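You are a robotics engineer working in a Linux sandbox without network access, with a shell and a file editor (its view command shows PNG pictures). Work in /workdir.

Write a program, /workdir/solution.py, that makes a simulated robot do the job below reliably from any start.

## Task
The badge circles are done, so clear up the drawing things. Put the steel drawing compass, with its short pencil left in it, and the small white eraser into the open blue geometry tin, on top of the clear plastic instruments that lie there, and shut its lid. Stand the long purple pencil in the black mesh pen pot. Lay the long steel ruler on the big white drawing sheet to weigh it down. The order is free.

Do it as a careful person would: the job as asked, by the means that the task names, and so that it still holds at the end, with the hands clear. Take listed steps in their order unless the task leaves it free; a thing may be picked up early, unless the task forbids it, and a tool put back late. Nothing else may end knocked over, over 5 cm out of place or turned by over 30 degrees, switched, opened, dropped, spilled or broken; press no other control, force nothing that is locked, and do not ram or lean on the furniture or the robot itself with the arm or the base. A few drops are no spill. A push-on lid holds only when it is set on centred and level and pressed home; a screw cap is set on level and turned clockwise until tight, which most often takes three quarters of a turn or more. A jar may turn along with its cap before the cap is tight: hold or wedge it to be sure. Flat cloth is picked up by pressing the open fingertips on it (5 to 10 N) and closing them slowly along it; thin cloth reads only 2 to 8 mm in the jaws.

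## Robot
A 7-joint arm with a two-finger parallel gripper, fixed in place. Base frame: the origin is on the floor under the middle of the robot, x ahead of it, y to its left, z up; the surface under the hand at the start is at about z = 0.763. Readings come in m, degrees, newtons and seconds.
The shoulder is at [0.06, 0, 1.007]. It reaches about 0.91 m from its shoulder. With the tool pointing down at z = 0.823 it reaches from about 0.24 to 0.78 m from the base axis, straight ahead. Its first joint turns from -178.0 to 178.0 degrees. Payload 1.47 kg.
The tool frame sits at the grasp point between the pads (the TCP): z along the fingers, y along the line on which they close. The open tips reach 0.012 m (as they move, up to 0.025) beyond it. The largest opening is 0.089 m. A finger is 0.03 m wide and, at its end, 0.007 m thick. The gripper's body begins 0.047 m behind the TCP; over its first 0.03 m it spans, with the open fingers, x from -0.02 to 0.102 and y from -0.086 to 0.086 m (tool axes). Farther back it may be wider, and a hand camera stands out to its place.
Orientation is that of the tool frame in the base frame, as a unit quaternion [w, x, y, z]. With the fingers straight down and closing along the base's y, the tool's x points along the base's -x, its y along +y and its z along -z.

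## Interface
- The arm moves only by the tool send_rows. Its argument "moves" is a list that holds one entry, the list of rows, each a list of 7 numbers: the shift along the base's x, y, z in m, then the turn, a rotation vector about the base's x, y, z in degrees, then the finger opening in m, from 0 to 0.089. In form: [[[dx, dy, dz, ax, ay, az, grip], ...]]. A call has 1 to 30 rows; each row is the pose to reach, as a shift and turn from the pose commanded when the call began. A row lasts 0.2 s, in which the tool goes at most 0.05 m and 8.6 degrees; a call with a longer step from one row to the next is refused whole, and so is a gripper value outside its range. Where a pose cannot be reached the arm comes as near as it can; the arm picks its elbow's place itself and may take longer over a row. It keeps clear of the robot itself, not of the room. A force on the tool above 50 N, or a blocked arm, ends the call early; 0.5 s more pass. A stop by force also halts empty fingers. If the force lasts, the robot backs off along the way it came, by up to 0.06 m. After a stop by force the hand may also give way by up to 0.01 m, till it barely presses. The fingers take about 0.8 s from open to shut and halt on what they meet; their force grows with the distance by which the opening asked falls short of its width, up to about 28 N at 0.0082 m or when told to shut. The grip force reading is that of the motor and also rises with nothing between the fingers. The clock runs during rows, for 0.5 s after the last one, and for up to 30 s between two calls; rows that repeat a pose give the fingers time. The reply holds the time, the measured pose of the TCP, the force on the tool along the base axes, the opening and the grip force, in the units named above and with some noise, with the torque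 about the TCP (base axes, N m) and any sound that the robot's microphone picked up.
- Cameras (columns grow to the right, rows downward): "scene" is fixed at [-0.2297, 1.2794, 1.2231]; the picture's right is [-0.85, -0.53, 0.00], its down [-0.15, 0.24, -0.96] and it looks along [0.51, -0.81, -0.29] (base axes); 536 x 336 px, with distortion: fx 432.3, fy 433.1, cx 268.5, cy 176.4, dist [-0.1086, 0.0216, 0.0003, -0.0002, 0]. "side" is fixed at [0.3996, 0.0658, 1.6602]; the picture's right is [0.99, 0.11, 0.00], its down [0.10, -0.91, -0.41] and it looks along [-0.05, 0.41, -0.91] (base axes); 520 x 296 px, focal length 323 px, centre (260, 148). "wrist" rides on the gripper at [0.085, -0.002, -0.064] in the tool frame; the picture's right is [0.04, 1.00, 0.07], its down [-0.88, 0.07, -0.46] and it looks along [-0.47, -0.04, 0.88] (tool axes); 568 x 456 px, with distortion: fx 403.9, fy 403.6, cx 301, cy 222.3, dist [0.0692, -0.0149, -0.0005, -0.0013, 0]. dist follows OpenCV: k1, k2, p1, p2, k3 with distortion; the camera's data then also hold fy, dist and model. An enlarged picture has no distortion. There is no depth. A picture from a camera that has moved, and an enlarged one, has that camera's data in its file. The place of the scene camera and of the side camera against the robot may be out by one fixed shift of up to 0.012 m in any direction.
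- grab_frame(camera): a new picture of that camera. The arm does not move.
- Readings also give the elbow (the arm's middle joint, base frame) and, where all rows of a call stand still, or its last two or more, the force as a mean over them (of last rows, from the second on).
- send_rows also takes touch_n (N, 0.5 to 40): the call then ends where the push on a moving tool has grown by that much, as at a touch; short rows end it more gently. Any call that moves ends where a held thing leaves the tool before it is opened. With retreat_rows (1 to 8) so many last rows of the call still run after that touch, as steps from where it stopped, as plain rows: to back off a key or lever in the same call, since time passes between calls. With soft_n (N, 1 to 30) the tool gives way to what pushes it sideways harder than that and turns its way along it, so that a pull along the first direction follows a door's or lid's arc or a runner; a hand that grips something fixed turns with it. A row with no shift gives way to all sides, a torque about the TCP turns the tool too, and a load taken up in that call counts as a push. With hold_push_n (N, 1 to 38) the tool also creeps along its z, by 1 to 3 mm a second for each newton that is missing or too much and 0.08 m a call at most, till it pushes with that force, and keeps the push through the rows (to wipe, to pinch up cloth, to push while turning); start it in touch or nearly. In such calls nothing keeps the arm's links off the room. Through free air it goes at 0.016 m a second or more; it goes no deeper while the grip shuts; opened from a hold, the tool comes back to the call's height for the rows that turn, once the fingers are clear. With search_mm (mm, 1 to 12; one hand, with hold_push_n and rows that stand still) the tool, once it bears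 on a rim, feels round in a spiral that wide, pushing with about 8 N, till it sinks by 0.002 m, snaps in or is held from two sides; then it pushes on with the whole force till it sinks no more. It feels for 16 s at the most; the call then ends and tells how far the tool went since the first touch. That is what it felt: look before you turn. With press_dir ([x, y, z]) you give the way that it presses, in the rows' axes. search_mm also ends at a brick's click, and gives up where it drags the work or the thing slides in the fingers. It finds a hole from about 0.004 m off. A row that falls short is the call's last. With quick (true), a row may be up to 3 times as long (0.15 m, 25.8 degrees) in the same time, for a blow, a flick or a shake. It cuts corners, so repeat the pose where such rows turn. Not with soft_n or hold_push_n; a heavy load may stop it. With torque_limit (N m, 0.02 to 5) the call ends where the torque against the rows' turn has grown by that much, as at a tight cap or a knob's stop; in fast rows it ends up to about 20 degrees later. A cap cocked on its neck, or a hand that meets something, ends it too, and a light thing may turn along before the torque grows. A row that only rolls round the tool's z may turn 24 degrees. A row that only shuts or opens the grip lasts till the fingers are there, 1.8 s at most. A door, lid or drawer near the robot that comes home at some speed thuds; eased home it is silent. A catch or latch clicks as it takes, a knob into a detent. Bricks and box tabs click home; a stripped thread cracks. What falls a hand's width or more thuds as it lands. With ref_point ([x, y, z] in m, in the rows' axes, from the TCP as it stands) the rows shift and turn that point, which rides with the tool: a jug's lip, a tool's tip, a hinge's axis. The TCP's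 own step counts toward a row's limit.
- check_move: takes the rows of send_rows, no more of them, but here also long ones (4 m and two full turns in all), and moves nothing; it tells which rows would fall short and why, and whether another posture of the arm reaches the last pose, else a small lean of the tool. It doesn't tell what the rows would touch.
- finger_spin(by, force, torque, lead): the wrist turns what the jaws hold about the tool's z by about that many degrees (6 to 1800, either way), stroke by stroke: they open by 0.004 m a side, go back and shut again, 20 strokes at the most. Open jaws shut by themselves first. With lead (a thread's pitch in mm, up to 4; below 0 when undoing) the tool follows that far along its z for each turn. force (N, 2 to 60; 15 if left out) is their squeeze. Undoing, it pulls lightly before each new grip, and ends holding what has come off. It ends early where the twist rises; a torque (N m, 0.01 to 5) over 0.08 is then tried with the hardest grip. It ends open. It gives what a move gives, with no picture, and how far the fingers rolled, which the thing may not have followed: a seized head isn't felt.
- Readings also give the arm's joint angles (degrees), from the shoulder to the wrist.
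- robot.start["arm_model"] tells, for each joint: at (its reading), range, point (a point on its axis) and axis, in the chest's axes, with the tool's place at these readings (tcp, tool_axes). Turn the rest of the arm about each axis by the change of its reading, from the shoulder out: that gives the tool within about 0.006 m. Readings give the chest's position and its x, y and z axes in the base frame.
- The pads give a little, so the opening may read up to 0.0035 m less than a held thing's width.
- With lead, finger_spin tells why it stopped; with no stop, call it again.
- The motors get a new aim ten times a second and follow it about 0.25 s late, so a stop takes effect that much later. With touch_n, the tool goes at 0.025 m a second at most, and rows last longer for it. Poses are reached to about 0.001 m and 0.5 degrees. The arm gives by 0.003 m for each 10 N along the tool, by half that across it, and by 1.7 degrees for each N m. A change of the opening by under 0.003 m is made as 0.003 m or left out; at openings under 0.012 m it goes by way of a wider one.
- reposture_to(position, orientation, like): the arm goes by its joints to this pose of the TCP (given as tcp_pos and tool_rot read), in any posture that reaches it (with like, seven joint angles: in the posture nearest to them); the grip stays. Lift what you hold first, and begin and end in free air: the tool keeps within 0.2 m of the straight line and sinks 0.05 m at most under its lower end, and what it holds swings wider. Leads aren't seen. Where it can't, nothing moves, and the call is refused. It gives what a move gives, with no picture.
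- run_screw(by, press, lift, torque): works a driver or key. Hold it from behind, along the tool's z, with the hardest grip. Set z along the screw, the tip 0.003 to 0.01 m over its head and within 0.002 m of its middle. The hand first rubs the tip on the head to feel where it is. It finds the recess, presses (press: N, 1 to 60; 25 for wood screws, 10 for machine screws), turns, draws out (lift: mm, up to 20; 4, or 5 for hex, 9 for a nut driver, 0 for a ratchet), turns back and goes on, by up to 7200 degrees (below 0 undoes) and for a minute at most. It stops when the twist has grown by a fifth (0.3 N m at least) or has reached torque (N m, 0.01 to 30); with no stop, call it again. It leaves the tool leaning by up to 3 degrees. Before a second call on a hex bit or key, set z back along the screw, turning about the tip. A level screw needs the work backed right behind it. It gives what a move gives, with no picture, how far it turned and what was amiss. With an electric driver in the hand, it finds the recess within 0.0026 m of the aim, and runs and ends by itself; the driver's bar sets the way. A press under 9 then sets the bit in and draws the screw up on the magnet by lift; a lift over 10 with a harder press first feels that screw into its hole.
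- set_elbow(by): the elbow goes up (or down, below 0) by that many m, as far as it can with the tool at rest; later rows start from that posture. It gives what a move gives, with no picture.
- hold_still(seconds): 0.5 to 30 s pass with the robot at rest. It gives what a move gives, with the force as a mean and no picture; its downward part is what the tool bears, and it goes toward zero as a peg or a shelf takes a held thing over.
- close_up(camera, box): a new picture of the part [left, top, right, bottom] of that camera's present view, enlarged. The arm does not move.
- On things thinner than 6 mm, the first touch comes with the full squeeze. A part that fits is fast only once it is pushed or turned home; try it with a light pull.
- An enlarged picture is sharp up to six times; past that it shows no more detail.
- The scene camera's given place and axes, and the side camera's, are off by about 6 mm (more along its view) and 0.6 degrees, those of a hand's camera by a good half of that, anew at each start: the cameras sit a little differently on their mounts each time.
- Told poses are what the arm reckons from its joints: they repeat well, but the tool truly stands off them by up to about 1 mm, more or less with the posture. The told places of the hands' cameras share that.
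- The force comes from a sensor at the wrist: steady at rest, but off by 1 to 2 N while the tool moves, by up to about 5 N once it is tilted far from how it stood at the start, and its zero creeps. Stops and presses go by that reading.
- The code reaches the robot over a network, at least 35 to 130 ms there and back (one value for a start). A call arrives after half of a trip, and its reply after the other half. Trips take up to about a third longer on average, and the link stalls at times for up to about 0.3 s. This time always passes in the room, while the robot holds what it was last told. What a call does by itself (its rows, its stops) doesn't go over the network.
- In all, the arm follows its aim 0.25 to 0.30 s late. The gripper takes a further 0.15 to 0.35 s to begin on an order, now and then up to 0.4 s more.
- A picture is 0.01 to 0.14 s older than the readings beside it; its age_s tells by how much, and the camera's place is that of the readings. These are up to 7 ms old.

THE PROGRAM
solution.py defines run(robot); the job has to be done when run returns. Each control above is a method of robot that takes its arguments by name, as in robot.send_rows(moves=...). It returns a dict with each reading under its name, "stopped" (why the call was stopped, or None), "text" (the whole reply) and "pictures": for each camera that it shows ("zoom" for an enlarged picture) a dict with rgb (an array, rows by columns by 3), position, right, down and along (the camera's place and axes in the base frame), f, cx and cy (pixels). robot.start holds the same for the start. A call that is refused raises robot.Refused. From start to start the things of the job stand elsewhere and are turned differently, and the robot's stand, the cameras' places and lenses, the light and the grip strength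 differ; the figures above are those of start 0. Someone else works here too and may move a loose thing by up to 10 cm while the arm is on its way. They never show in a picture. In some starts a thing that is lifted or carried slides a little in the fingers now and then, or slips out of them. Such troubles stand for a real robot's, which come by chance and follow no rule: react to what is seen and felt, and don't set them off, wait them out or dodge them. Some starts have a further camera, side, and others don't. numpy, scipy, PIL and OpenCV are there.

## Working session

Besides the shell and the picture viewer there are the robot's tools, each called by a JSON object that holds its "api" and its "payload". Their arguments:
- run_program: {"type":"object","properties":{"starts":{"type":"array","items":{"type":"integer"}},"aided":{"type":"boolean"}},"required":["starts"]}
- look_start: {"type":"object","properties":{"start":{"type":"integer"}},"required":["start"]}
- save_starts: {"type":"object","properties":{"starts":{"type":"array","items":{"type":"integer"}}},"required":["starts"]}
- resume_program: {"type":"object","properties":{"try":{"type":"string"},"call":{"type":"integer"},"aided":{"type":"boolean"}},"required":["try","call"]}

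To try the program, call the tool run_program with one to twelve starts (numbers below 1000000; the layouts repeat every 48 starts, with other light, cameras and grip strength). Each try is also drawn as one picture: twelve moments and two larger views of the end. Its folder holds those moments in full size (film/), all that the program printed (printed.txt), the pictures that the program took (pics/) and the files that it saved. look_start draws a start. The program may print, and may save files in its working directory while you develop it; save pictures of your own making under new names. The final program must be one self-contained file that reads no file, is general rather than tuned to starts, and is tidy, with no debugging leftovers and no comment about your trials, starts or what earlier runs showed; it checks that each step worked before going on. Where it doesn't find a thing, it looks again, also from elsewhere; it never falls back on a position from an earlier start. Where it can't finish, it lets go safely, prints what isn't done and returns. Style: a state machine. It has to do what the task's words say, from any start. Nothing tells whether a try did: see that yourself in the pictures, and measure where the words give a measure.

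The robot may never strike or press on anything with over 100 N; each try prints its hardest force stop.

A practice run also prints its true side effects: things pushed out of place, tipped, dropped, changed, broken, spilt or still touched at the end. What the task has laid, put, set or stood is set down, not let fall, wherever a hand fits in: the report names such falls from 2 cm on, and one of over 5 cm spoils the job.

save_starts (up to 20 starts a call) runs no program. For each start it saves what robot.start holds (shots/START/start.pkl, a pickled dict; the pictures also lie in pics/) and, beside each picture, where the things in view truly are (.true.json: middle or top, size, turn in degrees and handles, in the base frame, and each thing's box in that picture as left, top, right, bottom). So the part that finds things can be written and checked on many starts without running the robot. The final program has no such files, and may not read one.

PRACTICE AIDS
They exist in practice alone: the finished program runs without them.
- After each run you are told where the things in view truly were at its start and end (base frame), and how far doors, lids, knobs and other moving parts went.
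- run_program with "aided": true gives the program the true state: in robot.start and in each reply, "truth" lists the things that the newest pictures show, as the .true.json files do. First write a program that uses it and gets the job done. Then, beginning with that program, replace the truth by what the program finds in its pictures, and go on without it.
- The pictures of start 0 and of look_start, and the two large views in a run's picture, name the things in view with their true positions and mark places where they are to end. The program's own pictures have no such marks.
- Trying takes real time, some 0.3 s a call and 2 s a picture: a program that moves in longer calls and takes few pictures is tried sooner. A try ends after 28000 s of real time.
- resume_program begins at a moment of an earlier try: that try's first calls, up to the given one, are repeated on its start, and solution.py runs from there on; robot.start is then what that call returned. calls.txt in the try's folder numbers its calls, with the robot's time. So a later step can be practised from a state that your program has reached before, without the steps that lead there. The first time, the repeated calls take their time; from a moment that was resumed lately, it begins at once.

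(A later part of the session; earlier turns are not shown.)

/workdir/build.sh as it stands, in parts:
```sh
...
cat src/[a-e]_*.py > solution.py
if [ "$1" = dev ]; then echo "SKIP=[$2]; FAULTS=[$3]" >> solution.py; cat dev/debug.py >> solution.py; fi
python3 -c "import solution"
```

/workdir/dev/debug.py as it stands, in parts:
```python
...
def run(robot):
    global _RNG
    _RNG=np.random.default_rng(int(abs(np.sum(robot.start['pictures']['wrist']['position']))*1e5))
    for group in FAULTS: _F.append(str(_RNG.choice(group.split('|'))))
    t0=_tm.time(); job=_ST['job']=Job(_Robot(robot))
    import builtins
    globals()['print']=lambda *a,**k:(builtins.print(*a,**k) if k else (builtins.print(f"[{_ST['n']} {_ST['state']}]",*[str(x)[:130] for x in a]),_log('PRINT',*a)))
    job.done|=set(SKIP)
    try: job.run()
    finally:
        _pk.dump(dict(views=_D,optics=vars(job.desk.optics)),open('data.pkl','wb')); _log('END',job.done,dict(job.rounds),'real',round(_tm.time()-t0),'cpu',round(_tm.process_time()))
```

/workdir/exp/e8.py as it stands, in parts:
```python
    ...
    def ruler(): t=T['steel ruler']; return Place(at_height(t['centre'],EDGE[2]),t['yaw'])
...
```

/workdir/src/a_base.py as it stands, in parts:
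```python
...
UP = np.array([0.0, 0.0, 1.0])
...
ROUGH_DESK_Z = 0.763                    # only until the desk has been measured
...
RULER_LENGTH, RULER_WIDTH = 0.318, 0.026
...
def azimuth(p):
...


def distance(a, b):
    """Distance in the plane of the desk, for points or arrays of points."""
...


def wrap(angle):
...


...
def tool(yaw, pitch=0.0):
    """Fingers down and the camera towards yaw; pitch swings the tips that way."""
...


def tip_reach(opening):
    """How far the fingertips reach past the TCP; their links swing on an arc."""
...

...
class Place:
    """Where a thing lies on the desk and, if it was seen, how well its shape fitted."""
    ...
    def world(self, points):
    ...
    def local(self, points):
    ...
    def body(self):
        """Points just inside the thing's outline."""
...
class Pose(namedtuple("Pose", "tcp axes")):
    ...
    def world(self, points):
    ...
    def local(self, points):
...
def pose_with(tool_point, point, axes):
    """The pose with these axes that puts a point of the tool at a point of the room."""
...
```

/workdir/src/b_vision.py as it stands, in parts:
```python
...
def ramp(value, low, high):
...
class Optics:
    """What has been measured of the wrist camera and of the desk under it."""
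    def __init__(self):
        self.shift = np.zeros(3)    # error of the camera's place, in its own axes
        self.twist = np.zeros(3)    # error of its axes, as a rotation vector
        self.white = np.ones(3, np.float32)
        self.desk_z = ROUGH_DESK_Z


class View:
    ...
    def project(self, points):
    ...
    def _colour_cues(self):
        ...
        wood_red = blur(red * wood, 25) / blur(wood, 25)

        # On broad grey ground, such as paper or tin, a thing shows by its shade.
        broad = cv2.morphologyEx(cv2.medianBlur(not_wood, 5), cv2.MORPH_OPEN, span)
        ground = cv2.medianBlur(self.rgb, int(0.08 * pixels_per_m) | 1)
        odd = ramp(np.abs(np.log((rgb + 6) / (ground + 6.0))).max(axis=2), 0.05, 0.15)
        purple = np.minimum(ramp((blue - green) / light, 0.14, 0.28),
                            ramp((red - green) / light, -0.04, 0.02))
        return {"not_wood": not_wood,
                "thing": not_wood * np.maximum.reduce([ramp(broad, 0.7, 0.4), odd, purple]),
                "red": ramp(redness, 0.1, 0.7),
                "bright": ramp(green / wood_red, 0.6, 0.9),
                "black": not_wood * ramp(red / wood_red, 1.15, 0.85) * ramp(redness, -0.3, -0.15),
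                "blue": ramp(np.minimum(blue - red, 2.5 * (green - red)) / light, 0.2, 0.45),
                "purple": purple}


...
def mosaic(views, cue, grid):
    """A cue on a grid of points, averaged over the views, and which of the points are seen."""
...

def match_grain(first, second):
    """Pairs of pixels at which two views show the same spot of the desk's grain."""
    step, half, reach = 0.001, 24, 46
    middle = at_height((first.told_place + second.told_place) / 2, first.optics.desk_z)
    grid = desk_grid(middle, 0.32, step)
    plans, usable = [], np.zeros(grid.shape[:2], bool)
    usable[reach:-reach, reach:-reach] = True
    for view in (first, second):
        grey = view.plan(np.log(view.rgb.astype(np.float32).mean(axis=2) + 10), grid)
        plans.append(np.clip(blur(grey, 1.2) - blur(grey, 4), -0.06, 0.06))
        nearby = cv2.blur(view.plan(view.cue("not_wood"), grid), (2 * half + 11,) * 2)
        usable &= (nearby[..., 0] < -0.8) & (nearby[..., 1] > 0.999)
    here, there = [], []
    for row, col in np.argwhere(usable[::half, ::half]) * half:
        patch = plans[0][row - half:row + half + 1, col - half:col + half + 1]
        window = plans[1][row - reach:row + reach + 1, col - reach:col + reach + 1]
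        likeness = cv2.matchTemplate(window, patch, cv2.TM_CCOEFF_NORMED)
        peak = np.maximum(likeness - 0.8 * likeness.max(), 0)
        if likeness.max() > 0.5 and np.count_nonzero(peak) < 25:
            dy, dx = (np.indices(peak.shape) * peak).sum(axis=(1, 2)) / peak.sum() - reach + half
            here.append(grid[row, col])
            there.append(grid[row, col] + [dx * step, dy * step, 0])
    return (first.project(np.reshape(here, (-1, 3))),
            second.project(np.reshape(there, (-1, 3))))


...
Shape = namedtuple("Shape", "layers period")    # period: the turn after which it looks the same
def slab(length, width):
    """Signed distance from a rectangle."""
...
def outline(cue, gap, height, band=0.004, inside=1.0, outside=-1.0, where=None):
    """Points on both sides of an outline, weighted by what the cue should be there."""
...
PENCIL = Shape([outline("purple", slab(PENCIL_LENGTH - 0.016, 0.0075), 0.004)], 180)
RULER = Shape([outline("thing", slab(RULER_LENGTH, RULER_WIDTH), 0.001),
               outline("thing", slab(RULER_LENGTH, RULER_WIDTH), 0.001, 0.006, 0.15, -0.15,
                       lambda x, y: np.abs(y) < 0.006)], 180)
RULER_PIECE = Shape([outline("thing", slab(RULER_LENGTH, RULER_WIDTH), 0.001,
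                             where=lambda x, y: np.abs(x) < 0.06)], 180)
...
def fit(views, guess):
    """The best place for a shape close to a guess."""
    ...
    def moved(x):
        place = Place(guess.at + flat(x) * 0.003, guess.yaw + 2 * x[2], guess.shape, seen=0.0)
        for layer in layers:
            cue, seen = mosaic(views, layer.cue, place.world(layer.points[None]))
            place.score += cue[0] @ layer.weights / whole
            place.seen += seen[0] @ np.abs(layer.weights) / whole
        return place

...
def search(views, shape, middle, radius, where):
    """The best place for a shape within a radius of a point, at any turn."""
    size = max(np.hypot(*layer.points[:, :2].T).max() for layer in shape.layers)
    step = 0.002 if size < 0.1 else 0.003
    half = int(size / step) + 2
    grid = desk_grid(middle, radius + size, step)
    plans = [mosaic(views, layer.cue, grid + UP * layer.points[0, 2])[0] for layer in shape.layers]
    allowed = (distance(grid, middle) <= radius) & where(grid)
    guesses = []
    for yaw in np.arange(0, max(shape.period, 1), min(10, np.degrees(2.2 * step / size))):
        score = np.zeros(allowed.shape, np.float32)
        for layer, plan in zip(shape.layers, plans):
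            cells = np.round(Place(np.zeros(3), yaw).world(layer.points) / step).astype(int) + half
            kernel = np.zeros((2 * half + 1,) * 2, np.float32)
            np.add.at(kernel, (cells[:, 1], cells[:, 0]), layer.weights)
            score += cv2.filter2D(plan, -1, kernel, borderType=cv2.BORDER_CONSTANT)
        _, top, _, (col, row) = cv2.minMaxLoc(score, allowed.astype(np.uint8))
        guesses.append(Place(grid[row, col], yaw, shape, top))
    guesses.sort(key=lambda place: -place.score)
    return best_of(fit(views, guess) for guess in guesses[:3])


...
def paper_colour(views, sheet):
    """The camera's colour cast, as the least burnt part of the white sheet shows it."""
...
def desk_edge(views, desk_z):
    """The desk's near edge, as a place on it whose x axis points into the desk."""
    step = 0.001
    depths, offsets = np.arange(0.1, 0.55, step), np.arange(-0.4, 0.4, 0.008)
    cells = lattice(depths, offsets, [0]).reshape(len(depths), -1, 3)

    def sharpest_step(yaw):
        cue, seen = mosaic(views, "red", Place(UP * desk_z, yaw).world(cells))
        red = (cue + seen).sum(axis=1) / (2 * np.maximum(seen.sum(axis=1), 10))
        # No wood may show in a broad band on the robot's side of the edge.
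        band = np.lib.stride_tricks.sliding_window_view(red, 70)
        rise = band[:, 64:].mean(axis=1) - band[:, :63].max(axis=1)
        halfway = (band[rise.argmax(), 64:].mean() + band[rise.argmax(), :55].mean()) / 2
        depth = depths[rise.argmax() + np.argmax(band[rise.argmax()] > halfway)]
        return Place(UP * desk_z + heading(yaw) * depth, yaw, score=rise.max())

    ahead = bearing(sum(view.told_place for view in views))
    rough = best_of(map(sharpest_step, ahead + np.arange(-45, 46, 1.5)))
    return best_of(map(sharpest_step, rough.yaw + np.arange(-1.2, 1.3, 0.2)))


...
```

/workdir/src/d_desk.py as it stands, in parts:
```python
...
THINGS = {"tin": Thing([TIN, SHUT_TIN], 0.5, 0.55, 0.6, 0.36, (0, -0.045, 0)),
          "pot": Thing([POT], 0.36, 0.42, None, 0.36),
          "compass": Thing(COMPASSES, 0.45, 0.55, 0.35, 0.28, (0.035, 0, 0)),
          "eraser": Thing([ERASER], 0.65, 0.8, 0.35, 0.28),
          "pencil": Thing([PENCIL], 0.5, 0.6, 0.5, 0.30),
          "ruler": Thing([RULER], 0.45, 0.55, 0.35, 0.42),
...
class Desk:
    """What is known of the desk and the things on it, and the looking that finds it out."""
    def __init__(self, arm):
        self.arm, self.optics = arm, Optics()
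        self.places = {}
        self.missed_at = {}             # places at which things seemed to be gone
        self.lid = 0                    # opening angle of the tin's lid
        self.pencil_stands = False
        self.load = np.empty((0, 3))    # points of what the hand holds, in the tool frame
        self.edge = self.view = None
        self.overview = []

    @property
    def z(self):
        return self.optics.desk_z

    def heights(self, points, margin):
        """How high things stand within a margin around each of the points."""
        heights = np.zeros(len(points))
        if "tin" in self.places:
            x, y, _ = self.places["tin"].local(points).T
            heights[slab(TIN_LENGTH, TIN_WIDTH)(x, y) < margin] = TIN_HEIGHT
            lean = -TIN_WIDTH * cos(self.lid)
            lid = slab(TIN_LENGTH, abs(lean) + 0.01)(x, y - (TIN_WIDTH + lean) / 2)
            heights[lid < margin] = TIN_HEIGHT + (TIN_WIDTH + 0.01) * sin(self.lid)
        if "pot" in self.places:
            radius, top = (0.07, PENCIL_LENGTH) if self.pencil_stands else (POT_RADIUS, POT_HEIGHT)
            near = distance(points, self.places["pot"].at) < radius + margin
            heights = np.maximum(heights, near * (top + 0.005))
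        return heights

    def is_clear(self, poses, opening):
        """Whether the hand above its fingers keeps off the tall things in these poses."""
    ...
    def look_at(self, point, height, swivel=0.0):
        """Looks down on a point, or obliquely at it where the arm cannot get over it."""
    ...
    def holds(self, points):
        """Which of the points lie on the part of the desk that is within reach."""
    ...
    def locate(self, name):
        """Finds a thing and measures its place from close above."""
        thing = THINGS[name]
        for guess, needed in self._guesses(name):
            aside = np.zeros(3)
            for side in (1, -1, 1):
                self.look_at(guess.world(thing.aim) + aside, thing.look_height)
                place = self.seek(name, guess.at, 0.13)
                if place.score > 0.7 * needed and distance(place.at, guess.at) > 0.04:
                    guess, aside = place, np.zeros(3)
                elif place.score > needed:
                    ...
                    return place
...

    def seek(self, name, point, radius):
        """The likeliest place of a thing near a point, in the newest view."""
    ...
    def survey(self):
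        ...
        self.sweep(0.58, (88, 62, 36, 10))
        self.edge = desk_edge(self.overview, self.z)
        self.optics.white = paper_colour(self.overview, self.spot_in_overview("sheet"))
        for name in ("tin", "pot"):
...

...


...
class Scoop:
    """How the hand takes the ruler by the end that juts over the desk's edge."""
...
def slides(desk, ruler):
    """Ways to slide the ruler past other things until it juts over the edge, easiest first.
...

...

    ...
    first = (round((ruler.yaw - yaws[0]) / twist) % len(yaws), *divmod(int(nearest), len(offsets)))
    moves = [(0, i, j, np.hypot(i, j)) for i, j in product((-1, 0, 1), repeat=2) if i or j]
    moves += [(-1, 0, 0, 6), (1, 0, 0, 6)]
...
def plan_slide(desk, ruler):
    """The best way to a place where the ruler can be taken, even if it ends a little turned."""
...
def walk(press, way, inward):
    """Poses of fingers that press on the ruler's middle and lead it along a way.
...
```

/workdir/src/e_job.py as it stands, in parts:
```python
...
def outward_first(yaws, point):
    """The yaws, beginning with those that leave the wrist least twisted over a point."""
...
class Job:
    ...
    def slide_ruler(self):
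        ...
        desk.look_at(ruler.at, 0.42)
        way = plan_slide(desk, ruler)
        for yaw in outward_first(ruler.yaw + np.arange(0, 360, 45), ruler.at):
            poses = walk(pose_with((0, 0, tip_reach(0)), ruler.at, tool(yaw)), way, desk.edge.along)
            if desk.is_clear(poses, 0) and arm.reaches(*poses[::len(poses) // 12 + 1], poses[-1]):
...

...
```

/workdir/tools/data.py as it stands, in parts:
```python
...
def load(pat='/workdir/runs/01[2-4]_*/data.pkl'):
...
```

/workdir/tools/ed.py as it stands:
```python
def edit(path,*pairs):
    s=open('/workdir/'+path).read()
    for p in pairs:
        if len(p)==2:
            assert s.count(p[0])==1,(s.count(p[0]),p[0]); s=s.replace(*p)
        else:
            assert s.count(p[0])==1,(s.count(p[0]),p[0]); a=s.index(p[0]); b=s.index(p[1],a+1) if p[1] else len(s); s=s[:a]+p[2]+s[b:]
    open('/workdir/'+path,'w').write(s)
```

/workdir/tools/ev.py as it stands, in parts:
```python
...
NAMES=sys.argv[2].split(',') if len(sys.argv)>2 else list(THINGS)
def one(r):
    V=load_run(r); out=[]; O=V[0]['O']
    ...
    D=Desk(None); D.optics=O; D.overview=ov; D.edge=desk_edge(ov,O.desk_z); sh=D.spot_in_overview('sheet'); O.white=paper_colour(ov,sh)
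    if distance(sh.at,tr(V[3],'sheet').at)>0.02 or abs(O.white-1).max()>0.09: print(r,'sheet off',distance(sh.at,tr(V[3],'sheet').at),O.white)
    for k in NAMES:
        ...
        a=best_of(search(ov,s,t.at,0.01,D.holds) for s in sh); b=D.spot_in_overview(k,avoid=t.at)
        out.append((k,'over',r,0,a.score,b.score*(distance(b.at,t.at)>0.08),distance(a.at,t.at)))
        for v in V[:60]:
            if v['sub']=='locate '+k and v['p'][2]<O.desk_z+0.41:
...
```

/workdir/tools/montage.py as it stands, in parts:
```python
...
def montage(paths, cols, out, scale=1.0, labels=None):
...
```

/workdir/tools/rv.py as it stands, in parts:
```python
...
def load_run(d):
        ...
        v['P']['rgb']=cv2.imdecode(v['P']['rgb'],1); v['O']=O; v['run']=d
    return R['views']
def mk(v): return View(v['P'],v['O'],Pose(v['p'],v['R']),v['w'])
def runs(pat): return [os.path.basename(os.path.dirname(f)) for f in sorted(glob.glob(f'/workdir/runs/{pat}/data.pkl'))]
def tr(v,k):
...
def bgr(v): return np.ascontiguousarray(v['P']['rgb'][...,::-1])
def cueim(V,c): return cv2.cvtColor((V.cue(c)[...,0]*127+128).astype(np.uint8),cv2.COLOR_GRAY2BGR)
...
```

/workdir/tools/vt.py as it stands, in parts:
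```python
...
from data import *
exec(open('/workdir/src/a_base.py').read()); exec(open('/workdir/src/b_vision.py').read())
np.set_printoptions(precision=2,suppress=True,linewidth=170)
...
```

View /workdir/tmp/m.png

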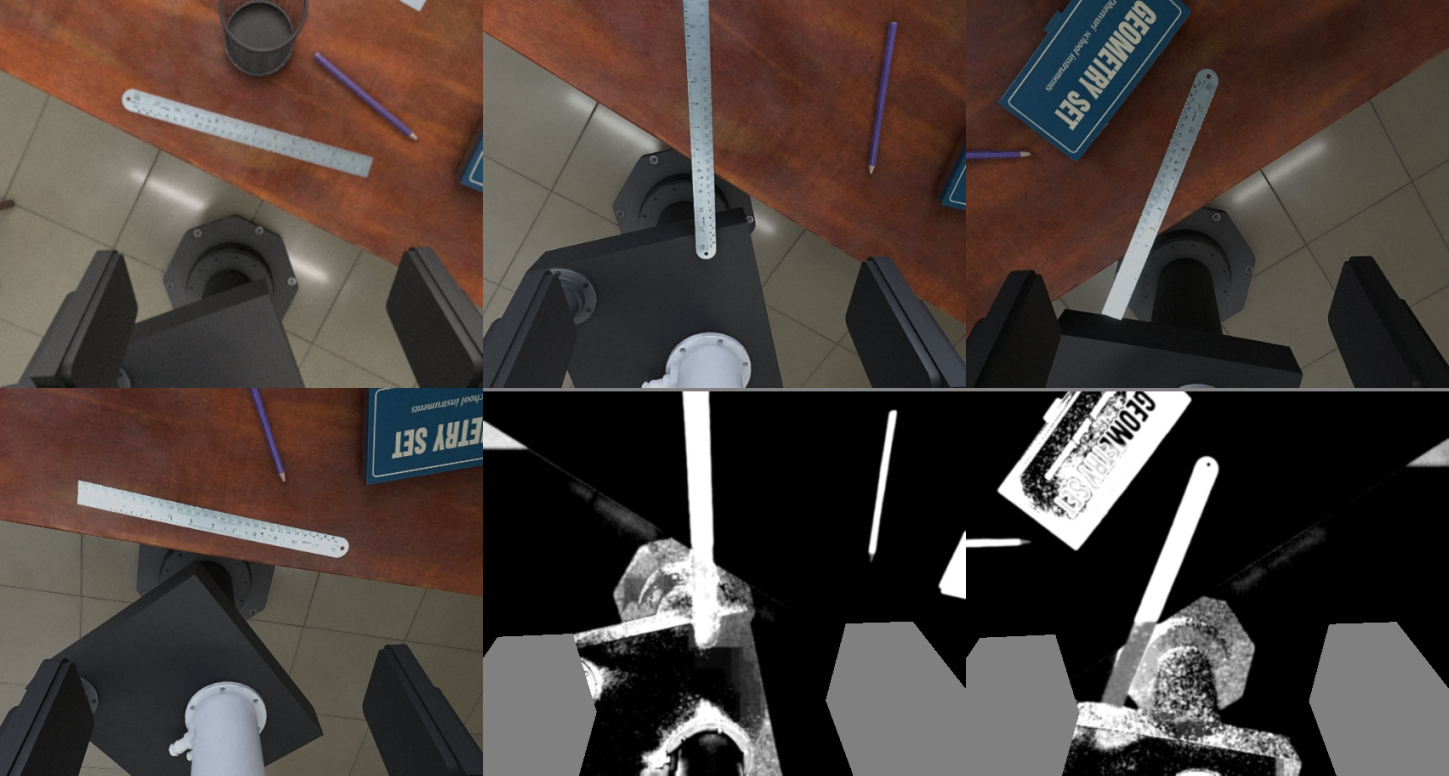

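```bash
cd /workdir && cat > tmp/a.py <<'E'
import sys; sys.path.insert(0,'tools')
from rv import *
V=load_run('024_start67'); O=V[0]['O']
class A:
    def reaches(s,*p): return True
D=Desk(A()); D.optics=O; D.edge=desk_edge([mk(v) for v in V[:4]],O.desk_z)
S=[v for v in V if v['tag']=='slide_ruler'][:4]; D.overview=[mk(v) for v in S]
for k in ('tin','pot','ruler'): D.places[k]=Place(*S[0]['known'][k],THINGS[k].shapes[0])
r=D.places['ruler']; print('ruler',D.edge.local(r.at),r.yaw-D.edge.yaw,'pot',D.edge.local(D.places['pot'].at))
def cost(s): return s[1]+500*max(0.06-Scoop(D.edge,s[0][-1]).wrist_room,0)
for way,e in sorted(islice(slides(D,r),100),key=cost)[:3]:
    print(round(e),[(*(D.edge.local(p.at)[:2]*100).round().astype(int).tolist(),round(p.yaw-D.edge.yaw)) for p in way])
    for yaw in outward_first(r.yaw+np.arange(0,360,45),r.at):
        P=walk(pose_with((0,0,tip_reach(0)),r.at,tool(yaw)),way,D.edge.along)
        print('  ',round(wrap(yaw-azimuth(r.at))),''.join('.X'[not D.is_clear([p],0)] for p in P))
rs={r.split('_')[1]:r for p in '015* 016* 017* 018* 020* 022* 023* 024*'.split() for r in runs(p)}
out=[]
for r in rs.values():
    R=pickle.load(open(f'runs/{r}/data.pkl','rb'))['views'][3]['truth']
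    try: out.append((round(float(distance(R['steel ruler']['centre'],R['pen pot_top']['top'])),3),r[9:]))
    except KeyError: pass
print(sorted(out)[:10])
E
python3 tmp/a.py
```

```text
ruler [0.067 0.163 0.   ] 100.6588349924367 pot [0.17  0.2   0.001]
63 [(7, 16, 101), (7, 16, 105), (6, 15, 105), (5, 14, 105), (4, 14, 105), (3, 15, 105), (3, 16, 105), (3, 17, 105), (3, 18, 105), (3, 19, 105), (3, 20, 105), (3, 21, 105), (3, 22, 105), (3, 23, 105), (3, 23, 120), (3, 23, 135), (3, 24, 135)]
   -16 XXXXXXXXXXXXXXXXXXXXXXXXXXXX.....
   29 XXXXXXXXXXX......................
   -61 XXXX..........XXXXXXXXXXXXXXXXXXX
   74 .X.........................X.....
   -106 .X.........................X.XXXX
   119 XXXX.............................
   -151 XXXXX............................
   164 .XX........................X.....
63 [(7, 16, 101), (7, 16, 105), (6, 15, 105), (5, 14, 105), (4, 14, 105), (3, 15, 105), (3, 16, 105), (3, 17, 105), (3, 17, 120), (3, 18, 120), (3, 19, 120), (3, 20, 120), (3, 21, 120), (3, 22, 120), (3, 22, 135), (3, 21, 135)]
   -16 XXXXXXXXXXXXXXXXXXXXXXXXXXX....
   29 XXXXXXXXXXX....X...............
   -61 XXXX..........XXXXXXXXXXXXXXXXX
   74 .X.........................X...
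   -106 .X.........................XXXX
   119 XXXX...........X...............
   -151 XXXXX..........X...............
   164 .XX............................
65 [(7, 16, 101), (7, 16, 105), (6, 15, 105), (5, 14, 105), (4, 14, 105), (4, 14, 90), (4, 14, 75), (4, 14, 60), (3, 15, 60), (3, 16, 60), (3, 17, 60), (3, 17, 45), (3, 18, 45)]
   -16 XXXXXXXXXXXXX............
   29 XXXXXXXXXXXXXXXXXXXXXXXXX
   -61 XXXX.....................
   74 .X.........X.XXXXXXXXXXXX
   -106 .X.........X.X...........
   119 XXXX.....................
   -151 XXXXX....X...............
   164 .XX......X.X.............
[(0.11, '19'), (0.11, '67'), (0.124, '1'), (0.124, '49'), (0.143, '57'), (0.143, '9'), (0.169, '25'), (0.169, '73'), (0.185, '17'), (0.185, '65')]
```

```bash
cd /workdir && cat > tmp/jut.py <<'E'
import sys; sys.path.insert(0,'tools')
from rv import *
rs={r.split('_')[1]:r for p in '015* 016* 017* 018* 020* 022* 023* 024*'.split() for r in runs(p)}
out=[]
for r in rs.values():
    V=load_run(r); O=V[0]['O']
    if V[0]['tag']!='survey': continue
    ov=[mk(v) for v in V[:4]]; edge=desk_edge(ov,O.desk_z); O.white=paper_colour(ov,tr(V[3],'sheet')); n=0
    for v in V:
        if v['tag']=='size_up_ruler' and v['p'][2]<O.desk_z+0.41 and n<6:
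            t=tr(v,'ruler')
            if edge.local(t.body())[:,0].min()<-0.01: out.append((v,edge.at,edge.yaw)); n+=1
for v,*_ in out: v['O']=dict(vars(v['O'])) if not isinstance(v['O'],dict) else v['O']
pickle.dump(out,open('tmp/jut.pkl','wb')); print(len(out))
E
python3 tmp/jut.py
cat > tools/jut.py <<'E'
import sys; sys.path.insert(0,'tools')
from rv import *
R=[];ims=[];lab=[]
for v,ea,ey in pickle.load(open('tmp/jut.pkl','rb')):
    O=Optics(); vars(O).update(v['O']); v['O']=O
    D=Desk(None); D.optics=O; D.edge=Place(ea,ey); O.edge=D.edge; D.view=W=mk(v); t=tr(v,'ruler')
    p=D.seek('ruler',t.at,0.13); ends=t.world([[.159,0,0],[-.159,0,0]]); end=ends[np.argmax(D.edge.local(ends)[:,0])]; px=W.project(end)
    b=search([W],RULER,t.at,0.13,lambda g:D.holds(g)&(distance(g,t.at)>0.05))
    R.append((v['run'][9:],v['n'],p.score,p.seen,distance(p.at,t.at)*1000,min(px[1],px[0],568-px[0]),b.score*(distance(b.at,t.at)>0.02),v))
f=lambda x:f"{x[0]}:{x[1]} s{x[2]:.2f}/{x[3]:.2f} e{x[4]:.1f} px{x[5]:.0f} f{x[6]:.2f}"
print('med',np.median([x[2] for x in R]).round(2),np.median([x[4] for x in R]).round(1))
print('low',[f(x) for x in sorted(R,key=lambda x:x[2])[:8]]); print('err',[f(x) for x in sorted(R,key=lambda x:-x[4])[:8]]); print('margin',[f(x) for x in sorted(R,key=lambda x:x[2]-x[6])[:6]]); print('px',[f(x) for x in sorted(R,key=lambda x:x[5])[:6]])
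S=sorted(R,key=lambda x:x[2])[2:10]
montage([im for x in S for im in (bgr(x[7]),cueim(mk(x[7]),'thing'))],4,'tmp/m.png',0.55,None)
E
python3 tools/jut.py
```

```text
93
med 0.63 1.1
low ['0:143 s0.05/0.05 e151.7 px-182 f0.05', '2:138 s0.31/0.36 e1.9 px196 f0.23', '2:177 s0.31/0.36 e2.4 px238 f0.24', '2:213 s0.32/0.38 e2.5 px243 f0.25', '69:307 s0.44/0.67 e78.5 px-9 f0.44', '49:224 s0.44/1.00 e2.0 px72 f0.43', '69:301 s0.44/0.58 e110.6 px-9 f0.44', '73:166 s0.48/0.82 e3.2 px-49 f0.39']
err ['0:143 s0.05/0.05 e151.7 px-182 f0.05', '69:301 s0.44/0.58 e110.6 px-9 f0.44', '69:307 s0.44/0.67 e78.5 px-9 f0.44', '13:206 s0.55/0.94 e14.7 px-14 f0.43', '8:218 s0.52/0.95 e10.3 px-7 f0.45', '28:167 s0.61/0.96 e5.8 px0 f0.48', '2:216 s0.58/0.94 e4.2 px-1 f0.45', '10:219 s0.55/1.00 e3.7 px38 f0.44']
margin ['69:307 s0.44/0.67 e78.5 px-9 f0.44', '69:301 s0.44/0.58 e110.6 px-9 f0.44', '0:143 s0.05/0.05 e151.7 px-182 f0.05', '49:224 s0.44/1.00 e2.0 px72 f0.43', '69:304 s0.52/1.00 e1.4 px81 f0.46', '2:177 s0.31/0.36 e2.4 px238 f0.24']
px ['0:143 s0.05/0.05 e151.7 px-182 f0.05', '73:166 s0.48/0.82 e3.2 px-49 f0.39', '69:166 s0.48/0.84 e2.1 px-37 f0.39', '13:206 s0.55/0.94 e14.7 px-14 f0.43', '69:301 s0.44/0.58 e110.6 px-9 f0.44', '69:307 s0.44/0.67 e78.5 px-9 f0.44']
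```

View /workdir/tmp/m.png

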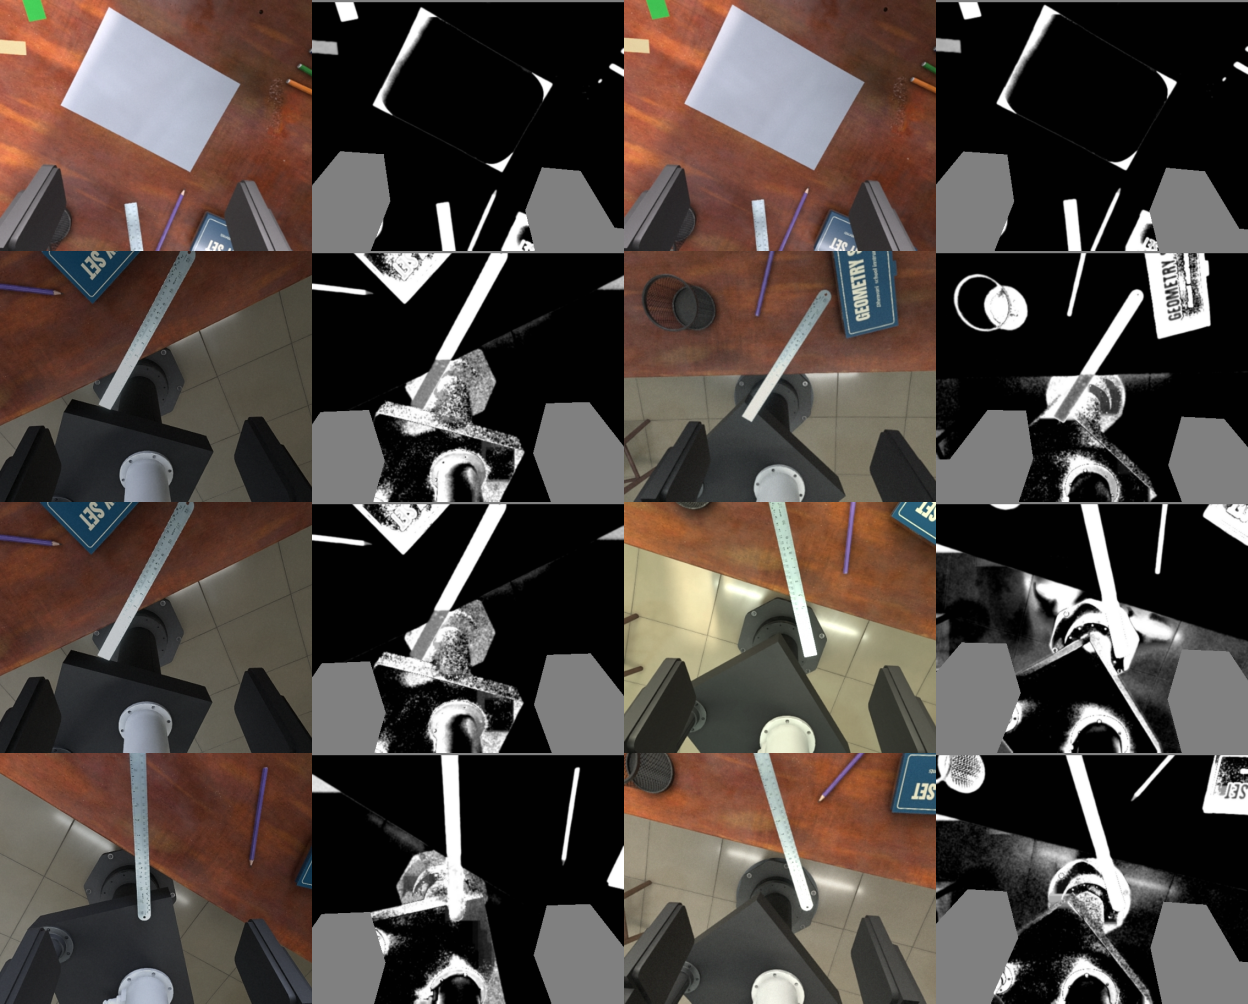

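```bash
cd /workdir && cat > tmp/e.py <<'E'
import sys; sys.path.insert(0,'tools')
from ed import edit
edit('src/b_vision.py',
("""        self.desk_z = ROUGH_DESK_Z
""","""        self.desk_z = ROUGH_DESK_Z
        self.edge = None            # a place on the desk's near edge, its x axis into the desk
"""),
("""def match_grain(first, second):""",'''def evidence(views, cue, grid):
    """Like mosaic, but the floor and the robot beyond the desk's edge count as unseen."""
    return np.array(mosaic(views, cue, grid)) * (views[0].optics.edge.local(grid)[..., 0] > 0)


def match_grain(first, second):'''),
("cue, seen = mosaic(views, layer.cue, place.world(layer.points[None]))","cue, seen = evidence(views, layer.cue, place.world(layer.points[None]))"),
("""    plans = [mosaic(views, layer.cue, grid + UP * layer.points[0, 2])[0] for layer in shape.layers]""",
"""    plans = [evidence(views, cue, grid + UP * points[0, 2])[0] for cue, points, _ in shape.layers]"""),
("0.001, 0.006, 0.15, -0.15,","0.001, 0.006, 0.35, -0.35,"),
('''    """The desk's near edge, as a place on it whose x axis points into the desk."""''','''    """The desk's near edge: the line at which the wood begins."""'''))
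edit('src/d_desk.py',
("        self.edge = self.view = None\n        self.overview = []\n","        self.view, self.overview = None, []\n"),
("""    def heights(self, points, margin):""","""    @property
    def edge(self):
        return self.optics.edge

    def heights(self, points, margin):"""),
("""                self.look_at(guess.world(thing.aim) + aside, thing.look_height)
""","""                inward = self.edge.along * max(0.1 - self.edge.local(guess.at)[0], 0)
                self.look_at(guess.world(thing.aim) + inward + aside, thing.look_height)
"""),
("""        self.edge = desk_edge(self.overview, self.z)
        self.optics.white""","""        self.optics.edge = desk_edge(self.overview, self.z)
        self.optics.white"""),
("""        self.edge = desk_edge(self.overview, self.z)
""","""        self.optics.edge = desk_edge(self.overview, self.z)
"""),
("""    moves = [(0, i, j, np.hypot""","""    yaws[first[0]] = ruler.yaw
    moves = [(0, i, j, np.hypot"""))
edit('src/e_job.py',
("""        way = plan_slide(desk, ruler)
        for yaw in outward_first(ruler.yaw + np.arange(0, 360, 45), ruler.at):
""","""        whole_way = plan_slide(desk, ruler)
        for share, yaw in product((1, 0.7, 0.4, 0.2),
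                                  outward_first(ruler.yaw + np.arange(0, 360, 22.5), ruler.at)):
            way = whole_way[:3 + int(share * len(whole_way))]
"""))
edit('tools/ev.py',("D.edge=desk_edge","O.edge=desk_edge"))
edit('tools/jut.py',("D.edge=Place(ea,ey); O.edge=D.edge","O.edge=Place(ea,ey)"))
edit('dev/debug.py',("optics=vars(job.desk.optics))","optics=dict(vars(job.desk.optics),edge=job.desk.edge and (job.desk.edge.at,job.desk.edge.yaw)))"))
edit('tools/rv.py',("    return R['views']","    O.edge=Place(*O.edge) if O.edge else Place(np.zeros(3),45)\n    return R['views']"))
E
python3 tmp/e.py; python3 tools/jut.py; time NP=2 timeout 500 python3 tools/ev.py '015* 016* 017* 018* 020* 022* 023* 024*' ruler
```

```text
med 0.5 1.0
low ['0:143 s0.08/0.08 e159.1 px-182 f0.08', '2:138 s0.33/0.38 e1.8 px196 f0.23', '2:177 s0.33/0.38 e2.3 px238 f0.22', '2:213 s0.34/0.40 e2.2 px243 f0.23', '73:166 s0.37/0.41 e40.9 px-49 f0.36', '69:166 s0.39/0.43 e29.4 px-37 f0.37', '10:219 s0.40/0.56 e119.2 px38 f0.40', '13:206 s0.40/0.45 e14.8 px-14 f0.40']
err ['0:143 s0.08/0.08 e159.1 px-182 f0.08', '8:218 s0.41/0.48 e122.1 px-7 f0.41', '10:219 s0.40/0.56 e119.2 px38 f0.40', '1:144 s0.42/0.74 e65.4 px80 f0.42', '73:166 s0.37/0.41 e40.9 px-49 f0.36', '69:166 s0.39/0.43 e29.4 px-37 f0.37', '13:206 s0.40/0.45 e14.8 px-14 f0.40', '69:301 s0.44/0.53 e11.3 px-9 f0.41']
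margin ['10:219 s0.40/0.56 e119.2 px38 f0.40', '0:143 s0.08/0.08 e159.1 px-182 f0.08', '1:144 s0.42/0.74 e65.4 px80 f0.42', '8:218 s0.41/0.48 e122.1 px-7 f0.41', '13:206 s0.40/0.45 e14.8 px-14 f0.40', '28:167 s0.43/0.47 e4.0 px0 f0.41']
px ['0:143 s0.08/0.08 e159.1 px-182 f0.08', '73:166 s0.37/0.41 e40.9 px-49 f0.36', '69:166 s0.39/0.43 e29.4 px-37 f0.37', '13:206 s0.40/0.45 e14.8 px-14 f0.40', '69:301 s0.44/0.53 e11.3 px-9 f0.41', '69:307 s0.44/0.53 e11.2 px-9 f0.41']
016_start6 sheet off 0.000508135521003564 [0.906 1.003 1.091]
017_start5 sheet off 0.0009055368871087678 [0.905 1.019 1.076]
024_start69 sheet off 0.00023312810097336593 [0.901 0.99  1.109]
ruler   over n62 med 0.74 low 0.57(34) 0.58(30) 0.59(2) false 0.45(34) 0.43(31) margin 0.12(34) err 2.9(34)
ruler   near n170 med 0.55 low 0.28(32:172) 0.30(32:175) 0.30(73:166) false 0.53(6:111) 0.52(34:113) margin -0.05(73:166) err 20.1(32:172)
real	3m24.822s
user	6m39.244s
sys	0m3.367s
```

```bash
cd /workdir && cat > tmp/a.py <<'E'
import sys; sys.path.insert(0,'tools')
from rv import *
rs={r.split('_start')[1]:r for p in '015* 016* 017* 018* 020* 022* 023* 024*'.split() for r in runs(p)}
ims=[];lab=[]
for s,n in (('10',219),('1',144),('32',172),('6',111)):
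    V=load_run(rs[s]); O=V[0]['O']; ov=[mk(v) for v in V[:4]]; O.edge=desk_edge(ov,O.desk_z); O.white=paper_colour(ov,tr(V[3],'sheet'))
    v=min(V,key=lambda v:abs(v['n']-n)); W=mk(v); t=tr(v,'ruler'); D=Desk(None); D.optics=O; D.view=W
    p=D.seek('ruler',t.at,0.13); q=fit([W],t); b=search([W],RULER,t.at,0.2,lambda g:distance(g,t.at)>0.1)
    print(s,n,'seek %.2f'%p.score,t.local(p.at),'true %.2f'%q.score,'false %.2f'%b.score,t.local(b.at))
    ims+=[bgr(v),cueim(W,'thing')]
montage(ims,4,'tmp/m.png',0.65,None)
E
python3 tmp/a.py
```

```text
10 219 seek 0.40 [0.119 0.001 0.   ] true 0.38 false 0.40 [0.119 0.001 0.   ]
1 144 seek 0.42 [0.065 0.001 0.   ] true 0.42 false 0.40 [0.11  0.001 0.   ]
32 172 seek 0.28 [ 0.02  -0.002  0.   ] true 0.13 false 0.24 [-0.06   0.136  0.   ]
6 111 seek 0.85 [-0.001 -0.     0.   ] true 0.85 false 0.53 [-0.093 -0.     0.   ]
```

View /workdir/tmp/m.png

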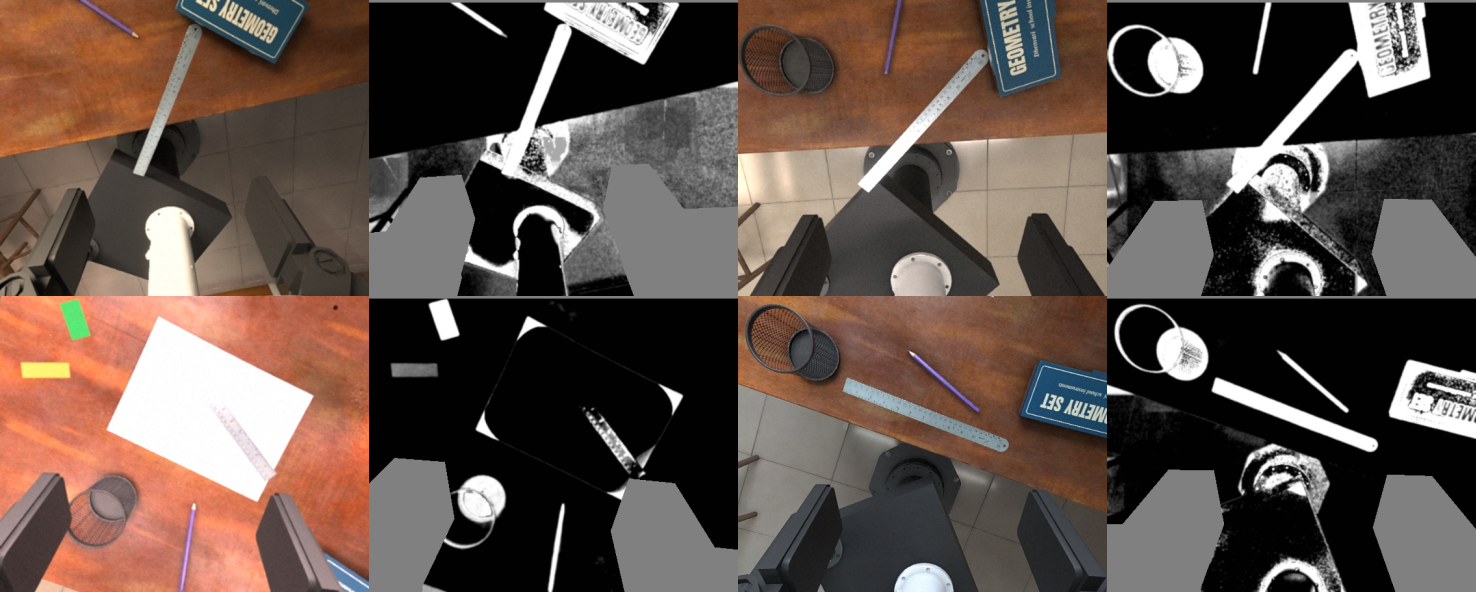

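```bash
cd /workdir && cat > tmp/e.py <<'E'
import sys; sys.path.insert(0,'tools')
from ed import edit
edit('src/b_vision.py',
("        self.edge = None            # a place on the desk's near edge, its x axis into the desk\n",""),
("def evidence(views","def match_grain",""),
("cue, seen = evidence(","cue, seen = mosaic("),
("plans = [evidence(","plans = [mosaic("),
("""        return {"not_wood": not_wood,""","""        pale = np.log(np.minimum(1.3 * red, blue) + 25)
        paler = cv2.morphologyEx(pale, cv2.MORPH_TOPHAT, span)
        return {"not_wood": not_wood,
                "steel": not_wood * ramp(paler, 0.15, np.maximum(0.7 * cv2.dilate(paler, span), 0.3)),"""),
("RULER = Shape(","RULER_PIECE =","""RULER = Shape([outline("steel", slab(RULER_LENGTH, RULER_WIDTH), 0.001),
               outline("steel", slab(RULER_LENGTH, RULER_WIDTH), 0.001, 0.006, 0.25, -0.25,
                       lambda x, y: np.abs(y) < 0.006)], 180)
"""))
edit('src/d_desk.py',
("        self.view, self.overview = None, []\n","        self.edge = self.view = None\n        self.overview = []\n"),
("""    @property
    def edge(self):
        return self.optics.edge

""",""),
("""        self.optics.edge = desk_edge(self.overview, self.z)
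        self.optics.white""","""        self.edge = desk_edge(self.overview, self.z)
        self.optics.white"""),
("self.optics.edge = ","self.edge = "))
edit('tools/ev.py',("O.edge=desk_edge","D.edge=desk_edge"),("a.score,b.score*(distance(b.at,t.at)>0.08),distance(a.at,t.at)))\n        for","a.score,b.score*far(b,t),distance(a.at,t.at)))\n        for"),("b.score*(distance(b.at,t.at)>0.08)","b.score*far(b,t)"),("def one(r):","far=lambda b,t:distance(b.at,t.at)>0.08 and not (b.shape in(RULER,PENCIL) and abs(t.local(b.at)[1])<0.01)\ndef one(r):"),(" or abs(O.white-1).max()>0.09",""))
edit('tools/jut.py',("O.edge=Place(ea,ey)","D.edge=Place(ea,ey)"),("'thing'","'steel'"),("R.append(","px[1]>-100 and v['run'][9:]!='2' and R.append("),("[2:10]","[:8]"))
edit('dev/debug.py',("optics=dict(vars(job.desk.optics),edge=job.desk.edge and (job.desk.edge.at,job.desk.edge.yaw)))","optics=vars(job.desk.optics))"))
edit('tools/rv.py',("    O.edge=Place(*O.edge) if O.edge else Place(np.zeros(3),45)\n",""))
E
python3 tmp/e.py; python3 tools/jut.py
```

```text
med 0.81 0.9
low ['0:143 s0.07/0.07 e150.1 px-182 f0.07', '69:301 s0.57/0.86 e2.4 px-9 f0.00', '69:307 s0.57/0.89 e6.4 px-9 f0.00', '69:166 s0.63/0.81 e0.4 px-37 f0.50', '49:224 s0.64/1.00 e0.5 px72 f0.42', '73:166 s0.69/0.79 e2.4 px-49 f0.00', '49:380 s0.69/1.00 e0.9 px155 f0.51', '69:304 s0.70/1.00 e1.1 px81 f0.00']
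err ['0:143 s0.07/0.07 e150.1 px-182 f0.07', '69:307 s0.57/0.89 e6.4 px-9 f0.00', '52:230 s0.83/0.98 e2.7 px8 f0.00', '69:301 s0.57/0.86 e2.4 px-9 f0.00', '73:166 s0.69/0.79 e2.4 px-49 f0.00', '28:167 s0.74/0.89 e1.9 px0 f0.00', '50:216 s0.78/1.00 e1.7 px43 f0.52', '50:295 s0.76/1.00 e1.7 px32 f0.50']
margin ['0:143 s0.07/0.07 e150.1 px-182 f0.07', '69:166 s0.63/0.81 e0.4 px-37 f0.50', '10:219 s0.73/1.00 e1.5 px38 f0.55', '49:380 s0.69/1.00 e0.9 px155 f0.51', '69:226 s0.74/1.00 e1.2 px88 f0.54', '60:159 s0.76/1.00 e0.7 px55 f0.56']
px ['0:143 s0.07/0.07 e150.1 px-182 f0.07', '73:166 s0.69/0.79 e2.4 px-49 f0.00', '69:166 s0.63/0.81 e0.4 px-37 f0.50', '13:206 s0.71/0.84 e1.3 px-14 f0.00', '69:301 s0.57/0.86 e2.4 px-9 f0.00', '69:307 s0.57/0.89 e6.4 px-9 f0.00']
```

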